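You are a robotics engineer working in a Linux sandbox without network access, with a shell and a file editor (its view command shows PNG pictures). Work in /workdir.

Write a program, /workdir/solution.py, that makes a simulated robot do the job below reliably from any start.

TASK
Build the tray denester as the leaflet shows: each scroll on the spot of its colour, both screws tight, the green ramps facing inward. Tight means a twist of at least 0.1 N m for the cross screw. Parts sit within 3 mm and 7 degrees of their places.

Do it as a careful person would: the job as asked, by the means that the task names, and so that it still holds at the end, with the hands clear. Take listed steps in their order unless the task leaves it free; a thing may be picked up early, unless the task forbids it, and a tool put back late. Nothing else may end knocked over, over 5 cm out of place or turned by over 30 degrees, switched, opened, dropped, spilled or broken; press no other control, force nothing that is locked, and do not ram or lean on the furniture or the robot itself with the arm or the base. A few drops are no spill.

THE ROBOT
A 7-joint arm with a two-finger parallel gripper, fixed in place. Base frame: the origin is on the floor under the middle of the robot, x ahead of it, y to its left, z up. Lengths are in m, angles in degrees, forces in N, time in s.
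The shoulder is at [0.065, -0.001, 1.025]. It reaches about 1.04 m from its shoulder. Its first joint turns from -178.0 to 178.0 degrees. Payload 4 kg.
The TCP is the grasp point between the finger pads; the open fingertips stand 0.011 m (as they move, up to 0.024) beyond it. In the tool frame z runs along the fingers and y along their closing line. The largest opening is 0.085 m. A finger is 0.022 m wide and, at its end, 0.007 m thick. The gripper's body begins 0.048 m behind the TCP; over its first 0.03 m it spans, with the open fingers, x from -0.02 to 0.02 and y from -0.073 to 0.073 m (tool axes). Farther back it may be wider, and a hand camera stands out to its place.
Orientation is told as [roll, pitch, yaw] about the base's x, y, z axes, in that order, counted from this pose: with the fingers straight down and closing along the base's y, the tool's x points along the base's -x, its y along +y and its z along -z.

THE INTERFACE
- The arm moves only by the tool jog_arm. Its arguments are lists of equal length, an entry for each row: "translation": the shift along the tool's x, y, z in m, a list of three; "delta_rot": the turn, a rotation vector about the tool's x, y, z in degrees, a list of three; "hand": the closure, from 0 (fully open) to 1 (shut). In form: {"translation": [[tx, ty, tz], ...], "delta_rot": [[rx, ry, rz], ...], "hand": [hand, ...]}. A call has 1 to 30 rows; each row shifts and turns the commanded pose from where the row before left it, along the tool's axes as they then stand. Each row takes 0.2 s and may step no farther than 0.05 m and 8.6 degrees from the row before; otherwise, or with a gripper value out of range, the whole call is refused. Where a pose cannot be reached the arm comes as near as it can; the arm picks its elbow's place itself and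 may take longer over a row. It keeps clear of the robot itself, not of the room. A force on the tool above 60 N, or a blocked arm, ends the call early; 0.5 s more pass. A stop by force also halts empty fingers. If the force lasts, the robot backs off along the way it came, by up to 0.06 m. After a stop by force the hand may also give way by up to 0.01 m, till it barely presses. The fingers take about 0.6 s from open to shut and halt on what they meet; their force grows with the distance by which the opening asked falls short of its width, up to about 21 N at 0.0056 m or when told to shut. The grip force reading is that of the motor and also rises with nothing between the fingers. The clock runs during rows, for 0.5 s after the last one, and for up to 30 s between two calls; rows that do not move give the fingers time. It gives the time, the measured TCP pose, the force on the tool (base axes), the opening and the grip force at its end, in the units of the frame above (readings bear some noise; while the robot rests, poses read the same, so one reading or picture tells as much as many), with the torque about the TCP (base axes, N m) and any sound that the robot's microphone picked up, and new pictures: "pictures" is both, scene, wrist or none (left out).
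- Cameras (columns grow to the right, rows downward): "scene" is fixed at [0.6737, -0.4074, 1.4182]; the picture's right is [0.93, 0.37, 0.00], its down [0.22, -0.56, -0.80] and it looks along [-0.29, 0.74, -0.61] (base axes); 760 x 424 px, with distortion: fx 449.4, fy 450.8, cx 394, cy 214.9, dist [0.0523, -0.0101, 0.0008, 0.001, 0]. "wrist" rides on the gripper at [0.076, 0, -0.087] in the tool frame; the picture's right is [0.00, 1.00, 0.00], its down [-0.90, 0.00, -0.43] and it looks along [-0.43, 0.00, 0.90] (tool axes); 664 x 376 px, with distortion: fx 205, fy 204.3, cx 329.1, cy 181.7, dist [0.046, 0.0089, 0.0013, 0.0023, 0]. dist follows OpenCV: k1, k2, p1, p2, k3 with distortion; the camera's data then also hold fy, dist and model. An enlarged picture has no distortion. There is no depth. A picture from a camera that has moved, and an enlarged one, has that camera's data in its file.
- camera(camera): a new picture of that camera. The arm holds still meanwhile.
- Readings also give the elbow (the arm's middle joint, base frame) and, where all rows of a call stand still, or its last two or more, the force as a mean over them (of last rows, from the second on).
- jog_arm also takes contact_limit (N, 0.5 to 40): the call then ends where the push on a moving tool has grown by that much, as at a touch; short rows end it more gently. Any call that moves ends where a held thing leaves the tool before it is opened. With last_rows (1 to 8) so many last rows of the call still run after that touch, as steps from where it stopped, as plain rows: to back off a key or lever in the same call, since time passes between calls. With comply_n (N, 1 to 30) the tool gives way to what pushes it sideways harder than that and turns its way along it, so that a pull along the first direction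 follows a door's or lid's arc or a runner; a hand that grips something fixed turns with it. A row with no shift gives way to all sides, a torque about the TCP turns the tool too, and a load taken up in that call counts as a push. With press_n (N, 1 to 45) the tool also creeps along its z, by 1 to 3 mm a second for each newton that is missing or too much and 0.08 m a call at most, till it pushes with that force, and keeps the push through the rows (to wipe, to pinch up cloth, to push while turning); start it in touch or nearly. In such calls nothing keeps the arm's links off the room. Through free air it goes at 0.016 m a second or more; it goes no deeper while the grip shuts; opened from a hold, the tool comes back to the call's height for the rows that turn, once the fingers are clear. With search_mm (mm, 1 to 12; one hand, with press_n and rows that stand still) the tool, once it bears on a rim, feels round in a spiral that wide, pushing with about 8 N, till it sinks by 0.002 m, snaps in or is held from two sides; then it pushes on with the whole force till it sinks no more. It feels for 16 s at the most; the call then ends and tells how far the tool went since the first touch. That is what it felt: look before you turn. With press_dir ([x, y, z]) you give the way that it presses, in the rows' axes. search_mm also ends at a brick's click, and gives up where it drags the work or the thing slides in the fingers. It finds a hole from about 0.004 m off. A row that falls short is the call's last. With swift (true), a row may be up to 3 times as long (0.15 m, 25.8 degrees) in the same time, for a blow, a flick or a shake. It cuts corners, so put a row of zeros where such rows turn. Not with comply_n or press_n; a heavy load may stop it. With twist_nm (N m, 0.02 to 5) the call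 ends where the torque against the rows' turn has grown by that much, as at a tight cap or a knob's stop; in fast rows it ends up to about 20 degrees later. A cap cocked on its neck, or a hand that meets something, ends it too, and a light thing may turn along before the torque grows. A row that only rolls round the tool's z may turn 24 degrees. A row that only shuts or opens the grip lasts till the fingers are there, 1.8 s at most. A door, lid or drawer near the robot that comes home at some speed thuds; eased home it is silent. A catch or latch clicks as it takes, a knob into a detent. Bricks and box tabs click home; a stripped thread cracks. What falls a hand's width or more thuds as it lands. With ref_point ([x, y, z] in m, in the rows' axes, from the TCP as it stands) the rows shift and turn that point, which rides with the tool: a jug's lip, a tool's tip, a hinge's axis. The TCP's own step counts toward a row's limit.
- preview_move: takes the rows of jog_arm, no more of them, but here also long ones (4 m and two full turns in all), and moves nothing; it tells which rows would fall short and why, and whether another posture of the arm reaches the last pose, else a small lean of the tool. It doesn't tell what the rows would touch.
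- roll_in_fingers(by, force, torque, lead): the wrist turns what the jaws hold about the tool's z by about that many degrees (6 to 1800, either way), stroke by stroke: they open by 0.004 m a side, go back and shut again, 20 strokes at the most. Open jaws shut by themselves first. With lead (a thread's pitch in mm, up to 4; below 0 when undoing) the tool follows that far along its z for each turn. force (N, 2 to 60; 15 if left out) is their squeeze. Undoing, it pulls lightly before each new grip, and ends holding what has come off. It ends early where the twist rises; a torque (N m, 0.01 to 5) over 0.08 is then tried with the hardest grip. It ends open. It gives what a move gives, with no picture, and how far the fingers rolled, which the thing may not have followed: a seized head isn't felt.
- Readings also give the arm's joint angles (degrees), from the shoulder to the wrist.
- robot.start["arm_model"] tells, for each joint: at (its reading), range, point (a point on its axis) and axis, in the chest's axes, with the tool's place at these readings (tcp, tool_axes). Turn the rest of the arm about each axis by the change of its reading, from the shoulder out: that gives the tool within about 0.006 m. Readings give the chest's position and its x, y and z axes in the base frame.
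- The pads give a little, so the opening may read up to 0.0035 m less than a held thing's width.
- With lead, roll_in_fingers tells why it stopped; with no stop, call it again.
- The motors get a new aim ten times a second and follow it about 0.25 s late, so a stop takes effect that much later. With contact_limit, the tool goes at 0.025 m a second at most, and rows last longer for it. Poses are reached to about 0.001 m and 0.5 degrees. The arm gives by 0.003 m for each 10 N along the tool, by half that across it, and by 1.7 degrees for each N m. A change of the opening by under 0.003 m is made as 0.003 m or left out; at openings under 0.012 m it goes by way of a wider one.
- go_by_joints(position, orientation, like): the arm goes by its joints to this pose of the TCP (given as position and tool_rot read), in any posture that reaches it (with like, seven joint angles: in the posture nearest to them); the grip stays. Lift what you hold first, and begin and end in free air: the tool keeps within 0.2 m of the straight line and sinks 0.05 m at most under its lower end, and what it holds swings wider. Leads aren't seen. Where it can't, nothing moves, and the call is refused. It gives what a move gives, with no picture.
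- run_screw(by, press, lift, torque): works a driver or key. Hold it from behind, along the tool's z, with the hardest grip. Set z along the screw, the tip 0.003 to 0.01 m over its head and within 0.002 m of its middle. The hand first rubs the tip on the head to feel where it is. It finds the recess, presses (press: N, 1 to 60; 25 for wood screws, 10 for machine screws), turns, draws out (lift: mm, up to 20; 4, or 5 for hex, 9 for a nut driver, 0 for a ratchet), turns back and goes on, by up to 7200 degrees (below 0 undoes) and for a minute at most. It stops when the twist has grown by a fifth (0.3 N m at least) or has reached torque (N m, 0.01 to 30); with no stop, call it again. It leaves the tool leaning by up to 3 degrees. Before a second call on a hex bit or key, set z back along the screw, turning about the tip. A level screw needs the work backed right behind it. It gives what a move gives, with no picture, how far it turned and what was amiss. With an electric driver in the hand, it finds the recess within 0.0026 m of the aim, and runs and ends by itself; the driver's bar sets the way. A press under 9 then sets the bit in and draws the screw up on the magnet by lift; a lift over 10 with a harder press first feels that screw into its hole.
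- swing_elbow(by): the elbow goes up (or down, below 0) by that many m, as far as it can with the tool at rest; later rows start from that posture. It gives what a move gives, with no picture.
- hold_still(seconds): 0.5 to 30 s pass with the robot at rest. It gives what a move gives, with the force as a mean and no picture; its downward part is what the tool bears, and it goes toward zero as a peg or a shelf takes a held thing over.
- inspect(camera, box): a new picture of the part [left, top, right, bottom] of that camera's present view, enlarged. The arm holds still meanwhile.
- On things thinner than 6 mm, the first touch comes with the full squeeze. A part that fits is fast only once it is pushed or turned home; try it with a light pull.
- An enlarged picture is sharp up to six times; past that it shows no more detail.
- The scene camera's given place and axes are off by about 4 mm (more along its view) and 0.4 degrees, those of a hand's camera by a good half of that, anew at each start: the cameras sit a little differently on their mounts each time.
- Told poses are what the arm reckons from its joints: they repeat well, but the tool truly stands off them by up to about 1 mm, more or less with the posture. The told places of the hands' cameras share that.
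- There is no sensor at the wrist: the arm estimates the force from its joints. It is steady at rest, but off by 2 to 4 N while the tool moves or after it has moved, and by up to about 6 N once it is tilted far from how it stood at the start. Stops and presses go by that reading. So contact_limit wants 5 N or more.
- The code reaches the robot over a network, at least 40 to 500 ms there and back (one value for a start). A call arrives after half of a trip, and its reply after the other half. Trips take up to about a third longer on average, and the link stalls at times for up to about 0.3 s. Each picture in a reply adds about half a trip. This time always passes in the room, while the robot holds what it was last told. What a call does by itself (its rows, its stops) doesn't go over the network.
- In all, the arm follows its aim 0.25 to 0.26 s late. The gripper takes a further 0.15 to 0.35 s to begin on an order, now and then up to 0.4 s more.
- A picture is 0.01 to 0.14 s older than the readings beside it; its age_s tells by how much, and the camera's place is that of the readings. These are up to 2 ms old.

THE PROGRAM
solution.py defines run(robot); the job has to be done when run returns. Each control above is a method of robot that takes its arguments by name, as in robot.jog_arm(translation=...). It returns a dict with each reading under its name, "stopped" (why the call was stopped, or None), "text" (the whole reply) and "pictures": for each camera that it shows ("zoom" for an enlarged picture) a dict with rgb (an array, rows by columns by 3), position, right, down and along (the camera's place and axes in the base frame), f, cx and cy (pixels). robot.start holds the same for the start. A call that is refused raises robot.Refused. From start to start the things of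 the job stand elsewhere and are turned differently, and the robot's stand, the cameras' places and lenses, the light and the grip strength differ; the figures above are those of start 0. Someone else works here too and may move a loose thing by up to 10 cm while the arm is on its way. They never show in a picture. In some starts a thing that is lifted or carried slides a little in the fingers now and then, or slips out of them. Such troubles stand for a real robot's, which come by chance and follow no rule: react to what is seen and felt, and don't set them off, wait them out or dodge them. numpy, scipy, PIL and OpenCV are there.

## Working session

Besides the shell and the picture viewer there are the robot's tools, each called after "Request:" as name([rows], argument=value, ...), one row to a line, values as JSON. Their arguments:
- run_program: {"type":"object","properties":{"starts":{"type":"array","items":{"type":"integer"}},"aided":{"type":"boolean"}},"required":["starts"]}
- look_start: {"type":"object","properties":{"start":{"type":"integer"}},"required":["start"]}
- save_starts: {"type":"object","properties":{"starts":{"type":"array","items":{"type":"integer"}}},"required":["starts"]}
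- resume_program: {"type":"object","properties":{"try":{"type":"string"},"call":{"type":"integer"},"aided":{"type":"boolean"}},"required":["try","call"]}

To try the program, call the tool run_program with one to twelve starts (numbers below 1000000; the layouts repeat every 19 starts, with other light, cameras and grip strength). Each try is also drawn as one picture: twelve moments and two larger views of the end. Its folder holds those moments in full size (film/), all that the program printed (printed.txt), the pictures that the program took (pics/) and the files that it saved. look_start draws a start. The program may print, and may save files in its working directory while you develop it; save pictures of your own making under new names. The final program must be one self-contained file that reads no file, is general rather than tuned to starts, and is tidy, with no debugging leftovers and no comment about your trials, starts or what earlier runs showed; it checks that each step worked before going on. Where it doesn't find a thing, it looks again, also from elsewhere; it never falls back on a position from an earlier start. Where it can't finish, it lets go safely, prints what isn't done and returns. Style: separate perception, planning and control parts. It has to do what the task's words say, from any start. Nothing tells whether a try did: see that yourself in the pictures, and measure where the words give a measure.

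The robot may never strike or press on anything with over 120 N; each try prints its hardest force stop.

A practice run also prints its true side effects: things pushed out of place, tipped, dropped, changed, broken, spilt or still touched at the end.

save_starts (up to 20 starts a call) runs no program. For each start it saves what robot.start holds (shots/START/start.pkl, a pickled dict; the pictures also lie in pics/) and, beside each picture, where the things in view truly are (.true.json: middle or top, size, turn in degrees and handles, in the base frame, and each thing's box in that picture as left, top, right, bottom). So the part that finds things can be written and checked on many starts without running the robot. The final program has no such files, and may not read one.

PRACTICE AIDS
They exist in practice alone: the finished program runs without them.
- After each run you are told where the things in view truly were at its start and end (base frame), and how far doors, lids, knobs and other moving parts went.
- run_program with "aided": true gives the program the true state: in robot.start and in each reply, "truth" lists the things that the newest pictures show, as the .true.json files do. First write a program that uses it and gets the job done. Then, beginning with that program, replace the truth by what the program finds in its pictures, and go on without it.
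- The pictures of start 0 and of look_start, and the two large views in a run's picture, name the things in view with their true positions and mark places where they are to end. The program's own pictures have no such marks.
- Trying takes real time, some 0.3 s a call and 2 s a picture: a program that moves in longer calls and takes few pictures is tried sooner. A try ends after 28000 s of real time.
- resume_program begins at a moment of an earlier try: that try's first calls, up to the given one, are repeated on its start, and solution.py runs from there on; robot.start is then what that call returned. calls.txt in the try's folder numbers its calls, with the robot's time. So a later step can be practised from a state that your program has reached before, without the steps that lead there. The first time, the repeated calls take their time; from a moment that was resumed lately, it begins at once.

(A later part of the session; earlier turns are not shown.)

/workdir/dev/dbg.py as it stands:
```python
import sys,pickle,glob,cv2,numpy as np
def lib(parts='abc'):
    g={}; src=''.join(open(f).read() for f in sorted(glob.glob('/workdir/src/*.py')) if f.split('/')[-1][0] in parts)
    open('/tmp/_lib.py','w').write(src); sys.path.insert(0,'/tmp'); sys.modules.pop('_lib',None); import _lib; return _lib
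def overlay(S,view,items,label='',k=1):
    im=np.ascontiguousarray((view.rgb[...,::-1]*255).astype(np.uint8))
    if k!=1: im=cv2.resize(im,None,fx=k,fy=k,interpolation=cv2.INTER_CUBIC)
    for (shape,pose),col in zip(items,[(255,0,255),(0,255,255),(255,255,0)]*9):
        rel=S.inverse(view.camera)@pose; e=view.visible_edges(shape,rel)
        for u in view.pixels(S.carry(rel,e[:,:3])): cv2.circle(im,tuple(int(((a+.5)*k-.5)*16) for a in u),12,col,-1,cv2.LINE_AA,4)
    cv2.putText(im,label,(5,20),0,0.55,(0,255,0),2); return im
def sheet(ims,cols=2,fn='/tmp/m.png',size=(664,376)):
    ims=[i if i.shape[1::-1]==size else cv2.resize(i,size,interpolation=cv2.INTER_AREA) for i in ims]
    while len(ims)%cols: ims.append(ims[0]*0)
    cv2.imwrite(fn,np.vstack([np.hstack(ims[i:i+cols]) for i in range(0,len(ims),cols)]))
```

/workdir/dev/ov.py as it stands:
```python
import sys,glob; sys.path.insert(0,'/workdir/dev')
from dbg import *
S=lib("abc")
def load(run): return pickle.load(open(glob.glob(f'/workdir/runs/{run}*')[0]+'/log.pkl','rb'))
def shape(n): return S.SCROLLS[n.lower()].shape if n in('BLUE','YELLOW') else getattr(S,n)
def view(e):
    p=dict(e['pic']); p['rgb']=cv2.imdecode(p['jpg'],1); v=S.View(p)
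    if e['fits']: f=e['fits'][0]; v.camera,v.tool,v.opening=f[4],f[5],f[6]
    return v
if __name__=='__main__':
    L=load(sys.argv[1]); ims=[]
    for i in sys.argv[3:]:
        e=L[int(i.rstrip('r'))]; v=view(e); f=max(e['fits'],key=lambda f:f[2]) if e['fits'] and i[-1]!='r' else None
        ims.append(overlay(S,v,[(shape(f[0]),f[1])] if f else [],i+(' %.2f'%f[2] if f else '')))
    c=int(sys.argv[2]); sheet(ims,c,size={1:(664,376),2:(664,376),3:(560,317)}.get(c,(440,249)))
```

View /workdir/runs/029_start11/film.png

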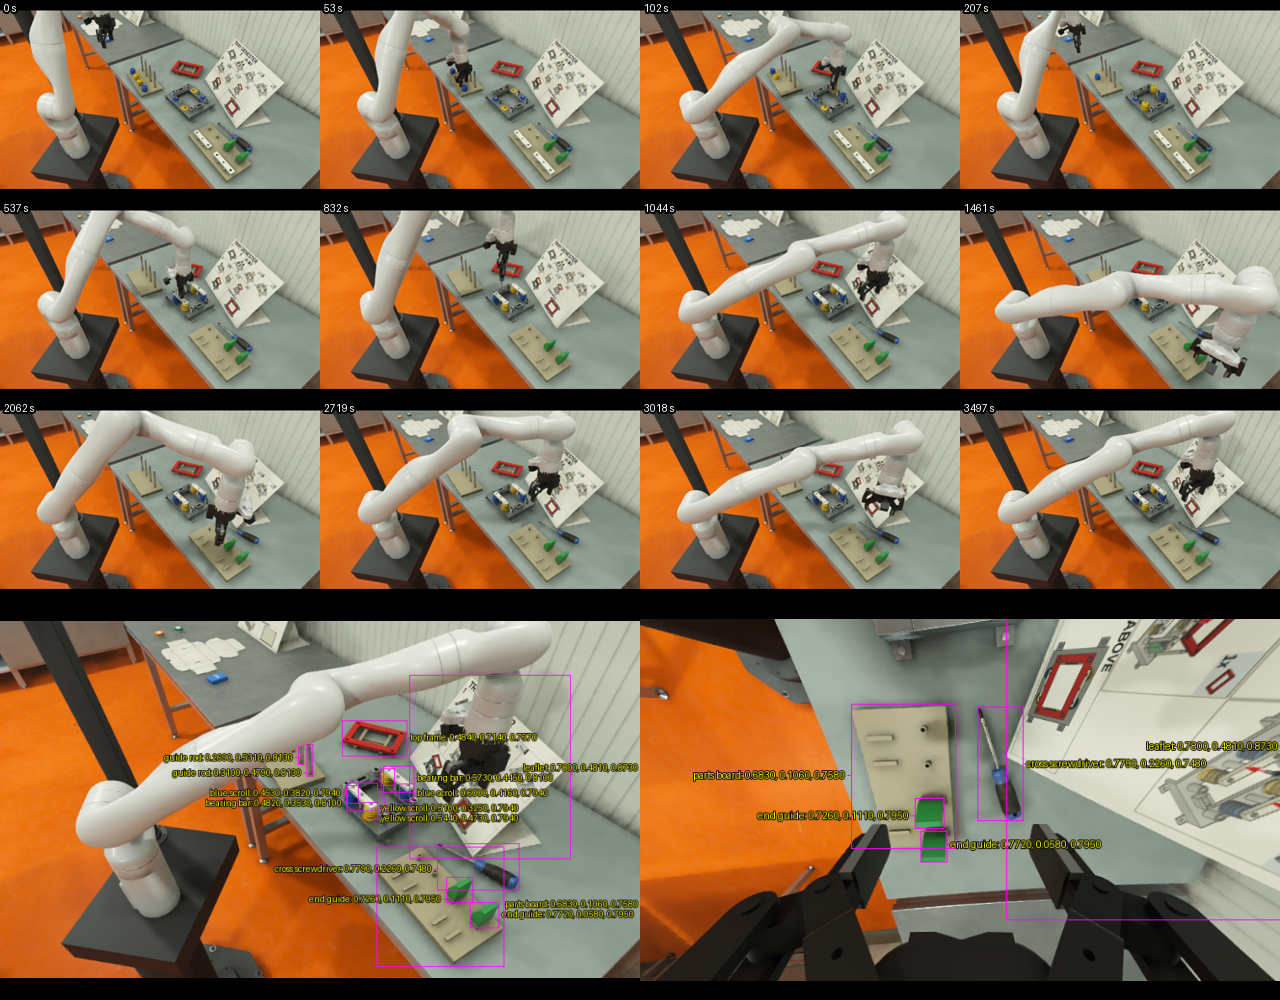

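```bash
cd /workdir; n=$(grep -n "close on it" runs/029_start8/log.txt | head -1 | cut -d: -f1); awk -v n=$n 'NR>=n-14 && NR<=n+50' runs/029_start8/log.txt | cut -c1-190; echo; n=$(grep -n "slipped" runs/029_start4/log.txt | head -1 | cut -d: -f1); awk -v n=$n 'NR>=n-8 && NR<=n+52' runs/029_start4/log.txt | cut -c1-190
```

```text
128 t260  feel<lower_into [514.4, 322.3, 826.3] [0.1, 10.0, 134.8] w22.1 F [0.8, -0.3, 4.5] j [25, 82, -10, 53, -76]   
129 t261  open_to<release [514.1, 322.2, 826.3] [0.2, 10.0, 134.9] w31.2 F [1.6, 0.4, 0.4] j [25, 82, -10, 53, -76]   
130 t263  go<move [514.7, 322.1, 879.3] [0.2, 10.0, 134.8] w31.2 F [1.8, -0.6, 1.4] j [26, 78, -8, 60, -76]   
   fit look_at BAR pic 35 sup 0.87 d [-1.1, -0.6, -0.2, 0.0, -0.0, 0.0] at [516.7, 319.7, 805.4]
132 t265  open_to<fit_part [514.8, 321.8, 879.2] [0.2, 10.0, 134.8] w23.2 F [1.7, -0.6, 1.4] j [26, 78, -8, 60, -76]   
133 t269  go<travel [684.7, 50.2, 983.4] [0.0, 0.0, -175.5] w23.2 F [1.5, -0.4, 1.1] j [10, 44, -7, 87, 3]   
   fit sight BOARD pic 36 sup 0.93 d [0.2, -0.7, -0.0, 0.0, -0.0, 0.2] at [709.9, 51.9, 740.6]
135 t271  open_to<pick [684.7, 50.3, 983.5] [0.0, 0.0, -175.5] w23.2 F [1.6, -0.3, 1.1] j [10, 44, -7, 87, 3]   
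136 t274  go<travel [654.7, 143.8, 871.8] [-0.1, 0.0, -174.7] w23.2 F [2.0, 0.3, 0.7] j [10, 62, -8, 68, -2]   
   fit look_at SCREW pic 37 sup 0.96 d [-1.2, -1.8, 0.0, -0.0, 0.0, -0.0] at [653.2, 142.6, 761.6]
138 t276  go<move [652.6, 142.6, 837.1] [-0.1, -0.1, -174.7] w23.2 F [1.4, -1.7, 1.7] j [10, 65, -9, 63, -2]   
139 t279  feel<grasp [653.0, 142.7, 802.2] [-0.1, 0.0, -174.7] w23.2 F [2.2, -0.2, 0.6] j [9, 67, -9, 59, -2]   
140 t280  open_to<close_on [653.4, 142.8, 805.5] [-0.1, 0.1, -174.7] w0.0 F [1.1, -1.1, 3.4] j [10, 67, -9, 59, -2]   
141 t281  open_to<grasp [652.8, 142.8, 802.6] [-0.1, 0.1, -174.7] w22.7 F [0.8, -0.2, 0.7] j [9, 67, -9, 59, -2]   
>> The cross screw: the fingers didn't close on it.
   Tz 0.08
143 t285  go<move [653.2, 142.7, 843.1] [-0.1, 0.1, -174.6] w22.7 F [0.6, -0.7, 0.8] j [10, 65, -8, 64, -2]   
144 t286  open_to<search [653.1, 142.3, 843.6] [-0.1, 0.1, -174.7] w85.1 F [0.5, -1.1, 0.5] j [10, 65, -8, 64, -2]   
145 t292  go<travel [265.8, 450.3, 982.3] [0.0, -0.2, -114.6] w85.1 F [1.0, -1.3, 0.2] j [-8, 80, 4, 71, -3]   
   fit sight BOARD pic 38 sup 0.95 d [0.0, 0.2, -0.0, 0.0, 0.0, -0.1] at [276.3, 474.0, 740.6]
   fit sight BOARD pic 38 sup 0.44 d [-6.8, 0.7, -0.0, 0.0, -0.0, 4.0] at [349.7, 413.1, 740.6]
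   fit sight BOARD pic 38 sup 0.47 d [5.3, 3.1, -0.0, 0.0, 0.0, -4.1] at [201.3, 536.3, 740.6]
147 t299  go<travel [686.3, 50.8, 981.6] [0.1, -0.1, -175.1] w85.1 F [1.3, 0.2, 1.9] j [12, 44, -9, 88, 4]   
   fit sight BOARD pic 39 sup 0.94 d [0.3, -0.8, -0.0, 0.0, -0.0, 0.2] at [709.9, 51.9, 740.6]
150 t306  go<travel [350.9, 587.0, 979.6] [-0.2, 4.7, -116.4] w85.1 F [1.2, -0.2, 1.6] j [-2, 44, 2, 82, 0]   
   fit sight FRAME pic 41 sup 1.00 d [-0.8, -0.9, -0.0, -0.0, 0.0, 0.9] at [378.4, 628.7, 752.6]
   fit sight FRAME pic 41 sup 0.19 d [1.0, 6.7, 0.0, 0.0, 0.0, 0.2] at [447.3, 747.0, 752.6]
   fit sight FRAME pic 41 sup 0.16 d [-2.0, 5.1, 0.0, -0.0, 0.0, -2.5] at [305.9, 512.7, 752.6]
153 t315  go<travel [752.7, 139.5, 974.1] [-0.2, 9.8, -168.3] w85.1 F [1.5, 0.3, 1.6] j [9, 35, -8, 81, 3]   
   fit sight DRIVER pic 43 sup 0.86 d [1.8, 2.4, -0.0, -0.0, -0.0, -4.3] at [735.6, 211.3, 747.2]
   fit sight DRIVER pic 43 sup 0.38 d [14.4, -3.8, 0.0, -0.0, -0.0, -4.6] at [1034.4, 75.3, 747.2]
155 t321  go<travel [641.5, 84.3, 952.6] [0.1, -0.1, 78.6] w85.1 F [1.5, 0.2, 0.7] j [32, 62, -22, 79, -95]   
157 t326  go<travel [712.1, 157.0, 952.9] [0.1, 0.0, -166.4] w85.1 F [1.6, -0.5, 1.6] j [8, 29, -7, 92, 2]   
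159 t331  go<travel [616.7, 189.6, 953.2] [0.1, -0.1, -51.4] w85.1 F [-0.3, 0.4, 3.3] j [-14, 61, 10, 76, 103]   
161 t352  go<travel [630.2, 134.7, 952.7] [-0.1, 0.1, -170.1] w85.1 F [1.6, 1.2, 1.0] j [11, 62, -8, 76, 2]   
162 t356  go<travel [643.6, 84.5, 953.2] [0.0, -0.2, 78.6] w85.1 F [0.5, 1.7, 0.1] j [37, 62, -25, 80, -93]   
163 t358 swing_elbow lift_elbow<travel<stand_back [643.8, 84.4, 953.6] [0.0, -0.2, 78.6] w85.1 F [1.6, 0.3, 1.5] j [16, 61, -11, 77, -102]   
165 t363  go<travel [712.8, 157.2, 953.0] [0.2, 0.0, -166.4] w85.1 F [-0.8, 0.4, 1.2] j [-4, 28, 4, 93, -1]   
167 t368  go<travel [617.9, 190.5, 953.6] [0.2, 0.0, -51.4] w85.1 F [0.7, 0.5, -0.5] j [-28, 60, 20, 78, 97]   
169 t379  open_to<pick [617.4, 190.1, 953.4] [0.1, 0.0, -51.4] w23.7 F [0.5, 0.2, -0.1] j [-28, 60, 20, 78, 97]   
170 t384  go<travel [654.6, 143.1, 873.1] [1.1, -0.2, -141.2] w23.7 F [1.3, -1.1, 2.1] j [-8, 62, 8, 68, 20]   
   fit look_at SCREW pic 50 sup 0.99 d [0.4, -0.3, 0.0, -0.0, 0.0, -0.0] at [654.5, 142.2, 762.6]
172 t385  go<move [653.9, 143.0, 839.1] [1.1, -0.2, -141.2] w23.7 F [-0.2, -0.1, 1.4] j [-8, 65, 8, 63, 19]   
173 t388  feel<grasp [654.1, 143.1, 802.5] [1.1, -0.2, -141.2] w23.7 F [0.9, -1.0, 0.9] j [-7, 66, 8, 59, 19]   
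174 t389  open_to<close_on [654.1, 143.1, 802.7] [1.1, -0.2, -141.2] w10.4 F [0.9, -1.0, 1.2] j [-7, 66, 8, 59, 19]   
175 t391  go<move [653.9, 143.2, 834.0] [1.1, -0.1, -141.1] w10.4 F [0.8, -0.6, 1.3] j [-8, 65, 8, 62, 19]   
176 t397  go<travel [608.3, 410.4, 869.7] [0.1, -0.4, -135.2] w10.4 F [0.2, 0.8, 0.5] j [-8, 33, 7, 83, 5]   
   fit look_at_held WHOLE_SCREW pic 51 sup 0.86 d [0.1, 0.2, 0.1, 0.0, -0.0, -0.0] at [608.4, 410.0, 829.6]
   fit seat_offset BAR pic 51 sup 0.87 d [1.0, -0.5, 0.0, 0.0, -0.0, -0.0] at [609.0, 408.6, 805.6]
178 t398  go<move [608.4, 408.8, 859.5] [0.1, -0.3, -135.2] w10.4 F [1.9, -0.6, 1.8] j [-8, 35, 7, 82, 5]   
179 t401  feel<lower_into [608.2, 409.6, 846.3] [0.1, 0.1, -135.2] w10.4 F [2.2, -0.6, 2.6] j [-8, 37, 7, 79, 5] STOP stopped in row 6: the force on the tool changed by as much as was asked;
180 t462 roll_in_fingers roll_in<fit_part<persist [608.4, 409.3, 843.7] [0.7, -0.3, 54.6] w17.3 F [2.2, 1.1, 2.8] j [21, 38, -20, 80, -154]   rolled 890.0
181 t464  open_to<release [608.4, 409.3, 843.8] [0.7, -0.3, 54.6] w20.3 F [2.2, 1.1, 2.8] j [21, 38, -20, 80, -154]   
182 t466  go<move [608.3, 409.1, 899.2] [0.7, -0.3, 54.6] w20.3 F [2.3, 0.7, 0.7] j [21, 32, -19, 88, -155]   
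   fit look_at SCREW pic 52 sup 0.72 d [-0.1, -1.0, -0.0, -0.0, -0.0, 0.0] at [607.9, 409.0, 801.6]
184 t467  open_to<fit_part [608.1, 409.1, 898.7] [0.7, -0.3, 54.6] w23.2 F [2.2, 0.8, 0.7] j [21, 32, -19, 88, -155]   
185 t473  go<travel [685.5, 51.2, 985.8] [0.2, 0.3, -175.2] w23.2 F [2.5, 0.0, 1.4] j [-1, 44, 1, 87, 0]   
   fit sight BOARD pic 53 sup 0.91 d [0.2, -0.6, -0.0, 0.0, -0.0, 0.2] at [709.9, 52.1, 740.6]
187 t475  open_to<pick [685.6, 51.3, 985.6] [0.2, 0.3, -175.2] w23.2 F [2.5, 0.0, 1.4] j [-1, 44, 1, 87, 0]   
188 t478  go<travel [697.8, 108.6, 872.5] [0.2, -0.1, -174.7] w23.2 F [0.2, -0.1, 1.4] j [-1, 50, 1, 74, -4]   
   fit look_at SCREW pic 54 sup 0.99 d [-1.0, -1.6, -0.0, 0.0, 0.0, 0.0] at [695.9, 107.7, 761.6]
190 t479  go<move [696.2, 107.7, 838.1] [0.2, -0.2, -174.7] w23.2 F [0.8, -0.1, 1.1] j [-1, 53, 1, 70, -4]   
191 t482  feel<grasp [696.5, 107.9, 801.8] [0.2, -0.2, -174.7] w23.2 F [1.3, 0.4, 1.8] j [-1, 55, 1, 65, -4]   
192 t484  open_to<close_on [696.6, 107.9, 802.3] [0.2, -0.1, -174.7] w10.9 F [1.3, 0.3, 2.0] j [-1, 55, 1, 65, -4]   
193 t486  go<move [696.6, 107.6, 833.9] [0.2, -0.1, -174.7] w10.9 F [0.6, -1.4, 1.4] j [-1, 53, 1, 69, -4]   

320 t751  open_to<pick [534.3, 72.8, 982.0] [-0.2, -0.2, -171.6] w53.6 F [1.1, 0.3, -0.2] j [17, 84, -8, 70, 7]   
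321 t756  go<travel [605.0, 68.7, 889.3] [0.2, 0.0, -57.3] w53.6 F [-0.1, 0.2, 1.1] j [-8, 77, 6, 61, 111]   
   fit look_at GUIDE pic 57 sup 0.88 d [0.3, -1.0, -0.3, 0.0, 0.0, 0.2] at [601.9, 72.5, 761.4]
323 t758  go<move [604.5, 67.8, 854.3] [0.2, 0.0, -57.3] w53.6 F [1.6, -0.7, 2.0] j [-8, 80, 6, 57, 110]   
324 t761  feel<grasp [604.1, 67.9, 820.6] [0.2, 0.0, -57.3] w53.6 F [0.6, -0.7, 1.1] j [-8, 82, 7, 52, 110]   
325 t763  open_to<close_on [604.8, 68.1, 820.5] [0.2, 0.0, -57.3] w40.0 F [0.2, -1.3, 0.7] j [-8, 82, 7, 52, 110]   
326 t764  go<move [604.3, 68.6, 850.1] [0.2, 0.0, -57.3] w40.0 F [0.7, -0.9, -0.6] j [-8, 80, 7, 56, 110]   
327 t766  go<travel [572.5, 133.0, 850.4] [0.2, 0.0, -84.7] w19.6 F [1.9, -1.4, -1.0] j [-1, 85, 1, 53, 79] STOP stopped in row 7: the held thing left the tool; the commanded pose is now the
>> The end guide: it has slipped from the fingers.
   Tz 0.1
329 t770  go<move [572.1, 133.3, 890.7] [0.2, 0.0, -84.6] w0.0 F [1.1, -0.2, -0.7] j [-2, 82, 1, 59, 79]   
330 t771  open_to<search [572.1, 133.4, 890.4] [0.2, 0.0, -84.6] w85.1 F [1.2, 0.0, -0.7] j [-2, 82, 1, 59, 79]   
331 t777  go<travel [129.3, 488.6, 982.1] [-0.1, -0.1, -97.9] w85.1 F [0.6, 0.1, 0.4] j [-10, 81, 4, 70, -3]   
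   fit sight BOARD pic 58 sup 0.95 d [0.2, 0.0, -0.0, -0.0, 0.0, 0.0] at [133.2, 512.7, 739.7]
   fit sight BOARD pic 58 sup 0.47 d [-12.0, 0.1, 0.0, -0.0, 0.0, 4.0] at [197.3, 447.1, 739.7]
   fit sight BOARD pic 58 sup 0.10 d [1.4, -10.0, 0.0, 0.0, 0.0, 4.4] at [42.8, 540.5, 739.7]
333 t783  go<travel [534.2, 70.9, 982.5] [0.0, -0.2, -171.4] w85.1 F [0.7, -0.6, 1.0] j [19, 84, -9, 70, 8]   
   fit sight BOARD pic 59 sup 0.99 d [0.2, -0.5, -0.0, 0.0, -0.0, 0.1] at [559.3, 74.9, 739.7]
   fit sight BOARD pic 59 sup 0.17 d [12.6, -11.4, 0.0, -0.0, 0.0, -6.7] at [496.5, 167.4, 739.7]
   fit sight BOARD pic 59 sup 0.12 d [-13.3, 5.3, 0.0, -0.0, -0.0, 1.5] at [542.8, -23.1, 739.7]
336 t790  go<travel [278.9, 556.7, 982.0] [-0.1, -0.1, -111.6] w85.1 F [0.2, -0.4, 0.3] j [0, 54, 0, 82, 0]   
   fit sight FRAME pic 61 sup 0.97 d [-1.8, 0.9, -0.0, 0.0, -0.0, 0.1] at [285.9, 590.1, 751.7]
   fit sight FRAME pic 61 sup 0.30 d [0.9, 13.9, 0.0, -0.0, 0.0, -0.5] at [359.4, 707.0, 751.7]
   fit sight FRAME pic 61 sup 0.21 d [-1.5, -1.1, 0.0, 0.0, 0.0, -0.1] at [170.8, 512.2, 751.7]
338 t797  go<travel [561.9, 78.9, 954.7] [0.1, -0.1, 80.1] w85.1 F [-0.6, -0.7, 1.5] j [41, 82, -24, 71, -88]   
339 t799 swing_elbow lift_elbow<travel<stand_back [561.8, 78.9, 954.7] [0.0, -0.1, 80.2] w85.1 F [1.8, 0.0, 0.5] j [21, 82, -12, 68, -98]   
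341 t804  go<travel [629.9, 154.1, 954.3] [0.1, 0.0, -164.8] w85.1 F [1.3, -0.4, 0.3] j [-6, 60, 4, 77, -2]   
343 t809  go<travel [533.4, 184.5, 954.9] [0.1, 0.1, -49.7] w85.1 F [1.7, -0.6, 0.2] j [-35, 80, 20, 70, 92]   
345 t843  go<travel [544.8, 102.0, 954.8] [-0.3, 0.1, -175.0] w85.1 F [-0.8, 0.6, -0.4] j [-3, 84, 1, 66, -8]   
346 t848  go<travel [553.7, 29.8, 954.8] [0.0, -0.2, 74.6] w85.1 F [0.8, -0.3, 0.9] j [23, 85, -12, 67, -97]   
348 t852  go<travel [628.6, 97.4, 954.8] [0.1, -0.2, -170.5] w85.1 F [0.5, 0.5, 0.3] j [-4, 64, 2, 75, -2]   
350 t858  go<travel [535.3, 136.1, 954.2] [0.2, 0.0, -55.3] w85.1 F [1.9, -0.7, 0.6] j [-34, 83, 20, 68, 92]   
352 t880  open_to<retrieve [535.3, 136.1, 954.2] [0.2, 0.0, -55.3] w55.1 F [1.9, -0.7, 0.5] j [-34, 83, 20, 68, 92]   
353 t883  go<travel [575.1, 68.0, 846.3] [-0.1, 17.9, -75.5] w55.1 F [0.8, 0.6, 0.6] j [-33, 82, 8, 57, 96]   
354 t884  go<move [575.5, 67.8, 837.5] [-0.1, 17.8, -75.5] w55.1 F [1.7, 0.8, 1.8] j [-33, 83, 8, 56, 96]   
355 t887  feel<grasp [574.7, 67.7, 800.2] [-0.1, 17.9, -75.5] w55.1 F [0.9, -1.2, -1.0] j [-32, 84, 9, 52, 96]   
356 t889  open_to<close_on [574.7, 67.6, 800.6] [-0.1, 17.9, -75.6] w41.4 F [0.7, -1.2, -1.1] j [-32, 84, 9, 52, 96]   
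357 t891  go<move [575.8, 67.2, 830.7] [-0.1, 17.8, -75.5] w41.4 F [1.3, 0.3, -0.1] j [-33, 83, 8, 56, 96]   
358 t894  go<travel [595.4, 82.1, 848.5] [-0.2, -51.0, -57.1] w41.4 F [0.0, -2.5, -0.5] j [5, 96, 60, 56, 43]   
   fit look_at_held WHOLE_GUIDE pic 68 sup 0.57 d [-0.3, -0.7, 0.4, -0.0, -0.4, -0.0] at [602.2, 70.6, 788.0]
   fit look_at_held WHOLE_GUIDE pic 68 sup 0.58 d [-0.4, -0.7, 0.7, -0.1, -0.4, -0.0] at [602.4, 70.4, 787.9]
360 t896  go<move [595.5, 83.1, 837.5] [0.0, -50.5, -57.3] w41.4 F [0.7, -1.8, 0.7] j [5, 96, 60, 55, 42]   
361 t897  feel<lower_into [595.2, 82.1, 831.5] [-0.1, -50.4, -57.3] w41.1 F [-1.7, -2.8, -1.9] j [5, 96, 60, 55, 41] STOP stopped in row 5: the force on the tool changed by as much as was as
362 t898  go<move [595.4, 83.0, 849.7] [0.2, -50.5, -57.4] w41.1 F [0.1, -1.5, -1.9] j [5, 96, 60, 56, 43]   
   fit look_at_held WHOLE_GUIDE pic 69 sup 0.51 d [-0.3, 0.1, 0.1, -0.0, -0.1, 0.5] at [602.7, 72.0, 789.2]
   fit look_at_held WHOLE_GUIDE pic 69 sup 0.58 d [-0.6, 0.0, 0.7, -0.4, 0.4, 0.6] at [603.0, 72.1, 789.1]
364 t900  go<move [595.3, 83.3, 838.2] [-0.5, -50.3, -56.3] w41.1 F [0.6, -1.5, -1.2] j [5, 96, 60, 55, 42]   
365 t901  feel<lower_into [595.1, 82.2, 832.6] [-0.5, -50.3, -56.5] w41.1 F [0.7, -1.3, 0.9] j [5, 96, 61, 55, 42] STOP stopped in row 5: the force on the tool changed by as much as was aske
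366 t902  go<move [594.9, 82.8, 848.9] [-0.5, -50.3, -56.3] w41.1 F [-0.1, -1.4, -2.3] j [5, 96, 60, 56, 43]   
   fit look_at_held WHOLE_GUIDE pic 70 sup 0.54 d [-0.1, -0.0, 0.3, -0.0, -0.1, 0.2] at [602.1, 71.6, 788.2]
   fit look_at_held WHOLE_GUIDE pic 70 sup 0.58 d [0.1, -0.1, -0.3, -0.5, -0.1, 0.5] at [602.2, 72.2, 788.5]
368 t904  go<move [596.1, 82.8, 838.0] [-1.2, -50.2, -55.8] w41.1 F [0.2, -1.4, -0.4] j [5, 96, 60, 56, 43]   
369 t905  feel<lower_into [595.7, 82.2, 832.5] [-1.0, -50.2, -56.3] w41.1 F [-1.0, -1.7, 0.8] j [5, 96, 60, 55, 42] STOP stopped in row 5: the force on the tool changed by as much as was ask
370 t907  go<move [596.3, 82.3, 849.2] [-0.9, -50.2, -55.9] w41.1 F [-0.9, -2.0, -0.8] j [4, 96, 60, 56, 44]   
   fit look_at_held WHOLE_GUIDE pic 71 sup 0.58 d [-0.0, -0.1, 0.1, -0.0, 0.2, 0.2] at [603.3, 71.1, 788.5]
   fit look_at_held WHOLE_GUIDE pic 71 sup 0.61 d [0.2, -0.2, -0.7, -0.6, -0.0, 0.4] at [603.3, 71.9, 788.8]
372 t908  go<move [593.8, 84.5, 838.3] [-1.2, -50.7, -55.6] w41.1 F [-0.5, -0.7, 0.7] j [5, 96, 60, 56, 42]   
373 t909  feel<lower_into [595.2, 83.2, 832.4] [-1.0, -51.4, -56.2] w41.1 F [0.0, -3.0, 1.4] j [5, 96, 61, 56, 41] STOP stopped in row 5: the force on the tool changed by as much as was aske
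374 t911  go<move [594.1, 84.8, 848.5] [-1.1, -50.4, -55.6] w41.1 F [0.2, -0.6, -0.3] j [4, 96, 60, 57, 44]   
   fit look_at_held WHOLE_GUIDE pic 72 sup 0.58 d [-0.1, 0.0, 0.0, -0.0, 0.0, 0.1] at [601.2, 73.4, 787.9]
   fit look_at_held WHOLE_GUIDE pic 72 sup 0.61 d [0.2, -0.1, -0.7, -0.7, -0.3, 0.5] at [601.4, 74.0, 788.1]
```

```bash
cd /workdir; n=$(grep -n "slipped" runs/029_start4/log.txt | head -1 | cut -d: -f1); awk -v n=$n 'NR>n+52 && NR<=n+85' runs/029_start4/log.txt | cut -c1-170; python dev/ov.py 029_start4 3 65r 66r 68 68r 71 73 74 75 76
```

```text
376 t912  go<move [596.0, 84.3, 837.9] [-1.2, -50.5, -55.6] w41.1 F [-0.3, -1.2, -0.2] j [5, 96, 60, 56, 43]   
377 t913  feel<lower_into [595.9, 84.0, 832.1] [-1.3, -50.5, -55.7] w41.1 F [-0.4, -1.4, 0.1] j [5, 96, 61, 56, 42] STOP stopped in row 5: the force on the tool changed b
378 t914  go<move [596.1, 84.5, 849.1] [-1.3, -50.5, -55.7] w41.1 F [0.6, -2.2, -0.8] j [4, 96, 60, 57, 44]   
   fit look_at_held WHOLE_GUIDE pic 73 sup 0.57 d [-0.0, 0.0, 0.0, -0.0, 0.2, 0.1] at [603.1, 73.1, 788.5]
   fit look_at_held WHOLE_GUIDE pic 73 sup 0.62 d [0.4, -0.2, -0.9, -0.7, -0.7, 0.5] at [603.5, 73.5, 788.8]
380 t916  go<move [593.8, 83.0, 838.5] [-1.6, -51.0, -55.0] w41.1 F [1.1, -1.9, 1.0] j [5, 97, 61, 56, 42]   
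381 t917  feel<lower_into [594.3, 83.6, 825.2] [-1.5, -51.1, -55.5] w41.1 F [0.2, -1.0, 2.6] j [5, 96, 61, 55, 41]   
382 t918  open_to<release [594.2, 83.5, 824.1] [-1.2, -50.6, -55.7] w50.7 F [-0.3, -1.3, -1.3] j [5, 96, 61, 55, 41]   
383 t920  go<move [593.9, 83.1, 879.1] [-1.1, -50.5, -55.7] w50.7 F [-1.0, -1.7, -0.4] j [4, 96, 59, 59, 47]   
384 t922  open_to<fit_part [593.9, 83.2, 879.0] [-1.1, -50.6, -55.7] w53.6 F [-1.0, -1.7, -0.4] j [4, 96, 59, 59, 47]   
385 t927  go<travel [535.5, 71.8, 983.4] [0.3, 0.1, -171.3] w53.6 F [0.8, -0.2, 0.2] j [7, 84, -3, 69, 2]   
   fit sight BOARD pic 74 sup 0.99 d [-1.1, -3.2, -0.0, 0.0, -0.0, 0.7] at [559.3, 77.5, 739.7]
387 t928  open_to<pick [535.5, 71.8, 983.3] [0.3, 0.1, -171.3] w53.6 F [0.6, -0.1, 0.2] j [7, 84, -3, 69, 2]   
388 t934  go<travel [605.0, 68.2, 889.8] [-0.3, 0.0, -57.0] w53.6 F [0.0, -1.0, 0.2] j [-18, 77, 13, 63, 106]   
   fit look_at GUIDE pic 75 sup 0.87 d [-1.7, 1.1, -0.1, 0.0, -0.0, 2.9] at [601.9, 74.5, 761.3]
390 t935  go<move [604.6, 70.9, 854.2] [-0.3, 0.1, -54.1] w53.6 F [0.1, -0.1, 0.9] j [-18, 79, 15, 58, 107]   
391 t938  feel<grasp [604.5, 71.1, 820.5] [-0.3, 0.1, -54.1] w53.6 F [0.5, -0.5, 1.0] j [-17, 81, 16, 54, 106]   
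392 t940  open_to<close_on [604.8, 70.7, 821.0] [0.2, -0.1, -54.1] w40.0 F [-0.2, -0.8, 1.2] j [-17, 81, 16, 53, 106]   
393 t941  go<move [604.6, 70.3, 850.9] [0.2, -0.1, -54.2] w40.0 F [-0.2, 0.5, -0.2] j [-18, 80, 15, 57, 107]   
394 t945  go<travel [491.5, 265.7, 859.8] [0.0, 0.0, -142.3] w40.0 F [1.7, -0.2, -1.3] j [5, 89, -4, 53, 9]   
395 t949  go<travel [359.5, 423.3, 861.0] [0.3, -0.5, 135.0] w40.0 F [1.4, 0.3, -0.2] j [27, 87, -21, 57, -81]   
   fit look_at_held WHOLE_GUIDE pic 76 sup 0.60 d [0.1, 0.3, 0.1, 0.0, 0.0, -0.0] at [362.5, 419.9, 801.3]
   fit look_at_held WHOLE_GUIDE pic 76 sup 0.74 d [-1.0, 0.2, 1.3, -0.1, 1.8, 0.0] at [362.7, 419.8, 800.2]
   fit seat_offset BASE pic 76 sup 0.82 d [-0.1, -0.4, 0.0, 0.0, 0.0, 0.0] at [419.8, 363.8, 769.7]
397 t951  go<move [359.5, 423.4, 849.2] [0.0, -0.2, 135.0] w40.0 F [-0.2, 0.0, -0.3] j [27, 88, -22, 55, -81]   
398 t953  feel<lower_into [359.7, 424.1, 830.7] [0.1, -0.2, 135.0] w40.0 F [0.6, -0.6, 3.8] j [26, 89, -22, 53, -81]   
399 t954  open_to<release [359.9, 424.2, 828.6] [0.2, -0.2, 134.7] w48.8 F [0.6, 1.2, 1.2] j [26, 89, -23, 53, -81]   
400 t956  go<move [360.0, 423.5, 884.2] [0.1, -0.2, 134.7] w48.8 F [-0.1, 0.3, -1.2] j [28, 85, -20, 60, -83]   
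   fit look_at GUIDE pic 77 sup 0.84 d [0.1, 0.4, -0.6, -0.0, 0.0, -0.2] at [363.6, 420.7, 771.1]
402 t957  open_to<fit_part [360.0, 423.5, 883.7] [0.2, -0.2, 134.7] w52.9 F [0.0, 0.4, -1.1] j [28, 85, -20, 60, -83]   
403 t962  go<travel [534.8, 71.5, 982.1] [0.0, -0.1, -171.6] w52.9 F [-0.3, -0.2, -0.1] j [21, 84, -10, 70, 9]   
   fit sight BOARD pic 78 sup 0.99 d [-1.2, -3.2, -0.0, 0.0, -0.0, 0.6] at [559.2, 77.6, 739.7]
   fit sight BOARD pic 78 sup 0.08 d [-13.6, -12.5, 0.0, -0.0, 0.0, -6.1] at [544.6, -37.7, 739.7]
```

View /tmp/m.png

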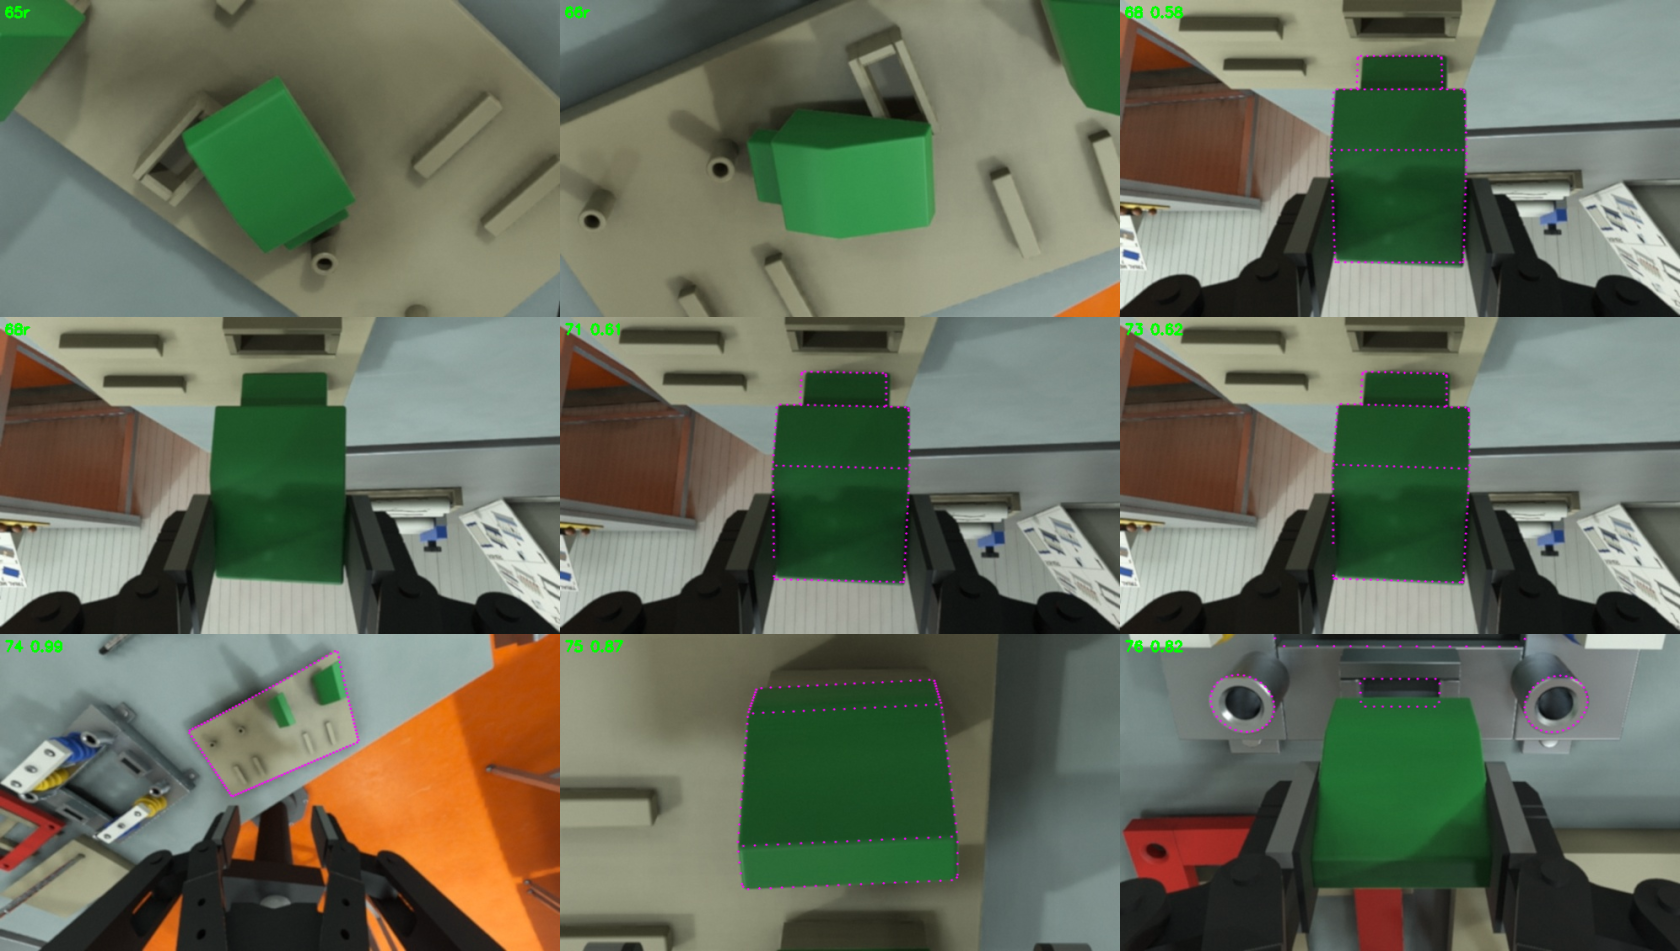

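```bash
cd /workdir; for s in 5 3 4 8 11; do echo start $s; f=runs/029_start$s/log.txt; grep "roll_in_fingers" $f | sed 's/.*\] w/w/' | cut -c1-150; grep -c "feel<drive" $f; grep "feel<lower_into" $f | wc -l;  grep "look_at_tip\|fit gauge" $f | awk '{printf "%s:%s ", $3,$7}'; echo; grep "fit look_at " $f | awk '{printf "%s:%s ", substr($3,1,3),$7}'; echo; grep "STOP" $f | grep -v "feel<\|drive<" | cut -c1-220; grep SOUND $f | cut -c1-60; done
```

```text
start 5
w0.0 F [-1.1, 0.9, -1.2] j [-4, 70, 3, 61, 6] STOP the grip shut on nothing  rolled 418.0
w17.1 F [-2.0, 1.8, -2.0] j [49, 102, -38, 53, -172]   rolled 940.0
15
16
BIT:0.91 BIT:0.94 SCREW:0.96 BIT:0.83 BIT:0.97 SCREW:0.99 BIT:0.84 BIT:0.96 SCREW:0.98 BIT:0.86 BIT:0.93 SCREW:0.98 BIT:0.84 BIT:0.87 SCREW:0.94 BIT:0.87 BIT:0.91 SCREW:0.88 
BLU:0.95 BLU:0.91 YEL:0.95 YEL:0.92 YEL:0.94 YEL:0.93 BLU:0.94 BLU:0.90 BAR:1.00 BAR:0.88 BAR:0.99 BAR:0.86 SCR:0.95 SCR:1.00 SCR:0.98 SCR:0.96 DRI:0.60 DRI:0.61 GUI:0.98 GUI:0.98 GUI:0.98 GUI:0.98 ROD:0.92 ROD:0.84 ROD:0.92 ROD:0.79 ROD:0.93 ROD:0.86 ROD:0.94 ROD:0.84 FRA:0.68 FRA:0.63 
152 t331 roll_in_fingers roll_in<fit_part<persist [536.7, 338.6, 849.5] [-0.1, -0.3, -136.1] w0.0 F [-1.1, 0.9, -1.2] j [-4, 70, 3, 61, 6] STOP the grip shut on nothing  rolled 418.0
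start 3
w17.6 F [-1.6, 0.1, -0.4] j [42, 87, -34, 59, -167]   rolled 920.0
w16.0 F [-0.1, -0.4, -0.6] j [65, 113, -48, 57, -175]   rolled 950.0
10
16
BIT:0.90 BIT:0.96 SCREW:0.96 BIT:0.89 BIT:0.96 SCREW:0.96 BIT:0.81 BIT:0.95 SCREW:0.96 BIT:0.84 BIT:0.95 SCREW:0.96 
BLU:0.95 BLU:0.91 YEL:0.95 YEL:0.89 YEL:0.94 YEL:0.93 BLU:0.93 BLU:0.91 BAR:0.97 BAR:0.87 BAR:0.98 BAR:0.86 SCR:0.95 SCR:0.74 SCR:0.99 SCR:0.89 DRI:0.73 DRI:0.71 GUI:0.86 GUI:0.83 GUI:0.97 GUI:0.98 ROD:0.93 ROD:0.80 ROD:0.93 ROD:0.76 ROD:0.96 ROD:0.85 ROD:0.94 ROD:0.85 FRA:0.88 FRA:0.63 
start 4
w17.8 F [0.6, 0.5, 0.8] j [38, 76, -32, 63, -168]   rolled 910.0
w17.8 F [0.7, 0.1, 0.4] j [52, 104, -39, 54, -175]   rolled 930.0
10
22
BIT:0.72 BIT:0.93 SCREW:0.96 BIT:0.84 BIT:0.94 SCREW:0.89 BIT:0.88 BIT:0.91 SCREW:0.96 BIT:0.83 BIT:0.93 SCREW:0.95 
BLU:0.89 BLU:0.87 YEL:0.91 YEL:0.91 YEL:0.92 YEL:0.90 BLU:0.90 BLU:0.87 BAR:0.99 BAR:0.80 BAR:0.98 BAR:0.81 SCR:0.91 SCR:0.72 SCR:0.96 SCR:0.90 DRI:0.61 DRI:0.69 GUI:0.88 GUI:0.87 GUI:0.84 GUI:0.89 GUI:0.83 ROD:0.90 ROD:0.80 ROD:0.93 ROD:0.83 ROD:0.91 ROD:0.83 ROD:0.90 ROD:0.83 FRA:0.80 FRA:0.69 
327 t766  go<travel [572.5, 133.0, 850.4] [0.2, 0.0, -84.7] w19.6 F [1.9, -1.4, -1.0] j [-1, 85, 1, 53, 79] STOP stopped in row 7: the held thing left the tool; the commanded pose is now the measured one  
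start 8
w17.3 F [2.2, 1.1, 2.8] j [21, 38, -20, 80, -154]   rolled 890.0
w17.3 F [1.8, -0.2, 1.9] j [39, 79, -32, 63, -166]   rolled 920.0
12
16
BIT:0.97 BIT:0.98 SCREW:0.96 BIT:0.84 BIT:0.97 SCREW:0.91 BIT:0.84 BIT:0.98 SCREW:1.00 BIT:0.84 BIT:0.97 SCREW:0.96 BIT:0.84 BIT:0.96 SCREW:0.98 
BLU:0.93 BLU:0.92 YEL:0.95 YEL:0.90 YEL:0.94 YEL:0.93 BLU:0.92 BLU:0.93 BAR:0.99 BAR:0.85 BAR:0.98 BAR:0.87 SCR:0.96 SCR:0.99 SCR:0.72 SCR:0.99 SCR:0.96 DRI:0.66 DRI:0.70 GUI:0.98 GUI:0.97 GUI:0.88 GUI:0.81 ROD:0.93 ROD:0.86 ROD:0.92 ROD:0.81 ROD:0.91 ROD:0.83 ROD:0.92 ROD:0.81 FRA:0.78 FRA:0.58 
start 11
w17.6 F [0.8, -2.8, 2.6] j [27, 43, -24, 77, -155]   rolled 890.0
w17.3 F [0.4, -0.9, 2.8] j [40, 81, -33, 62, -169]   rolled 920.0
12
8
BIT:0.93 BIT:0.96 SCREW:0.95 BIT:0.98 BIT:0.97 SCREW:0.96 BIT:0.93 BIT:0.97 SCREW:0.98 BIT:0.84 BIT:0.97 SCREW:0.96 
BLU:0.92 BLU:0.90 YEL:0.92 YEL:0.90 YEL:0.93 YEL:0.92 BLU:0.01 BLU:0.91 BLU:0.88 BAR:1.00 BAR:0.87 BAR:0.98 BAR:0.86 SCR:0.96 SCR:0.86 SCR:0.99 SCR:0.94 DRI:0.71 
353 t875  go<travel [791.6, 165.8, 815.2] [6.6, 24.1, 136.4] w0.0 F [1.3, -1.4, 2.2] j [46, 20, -20, 81, -61] STOP stopped in row 20: the held thing left the tool; the commanded pose is now the measured one  
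```

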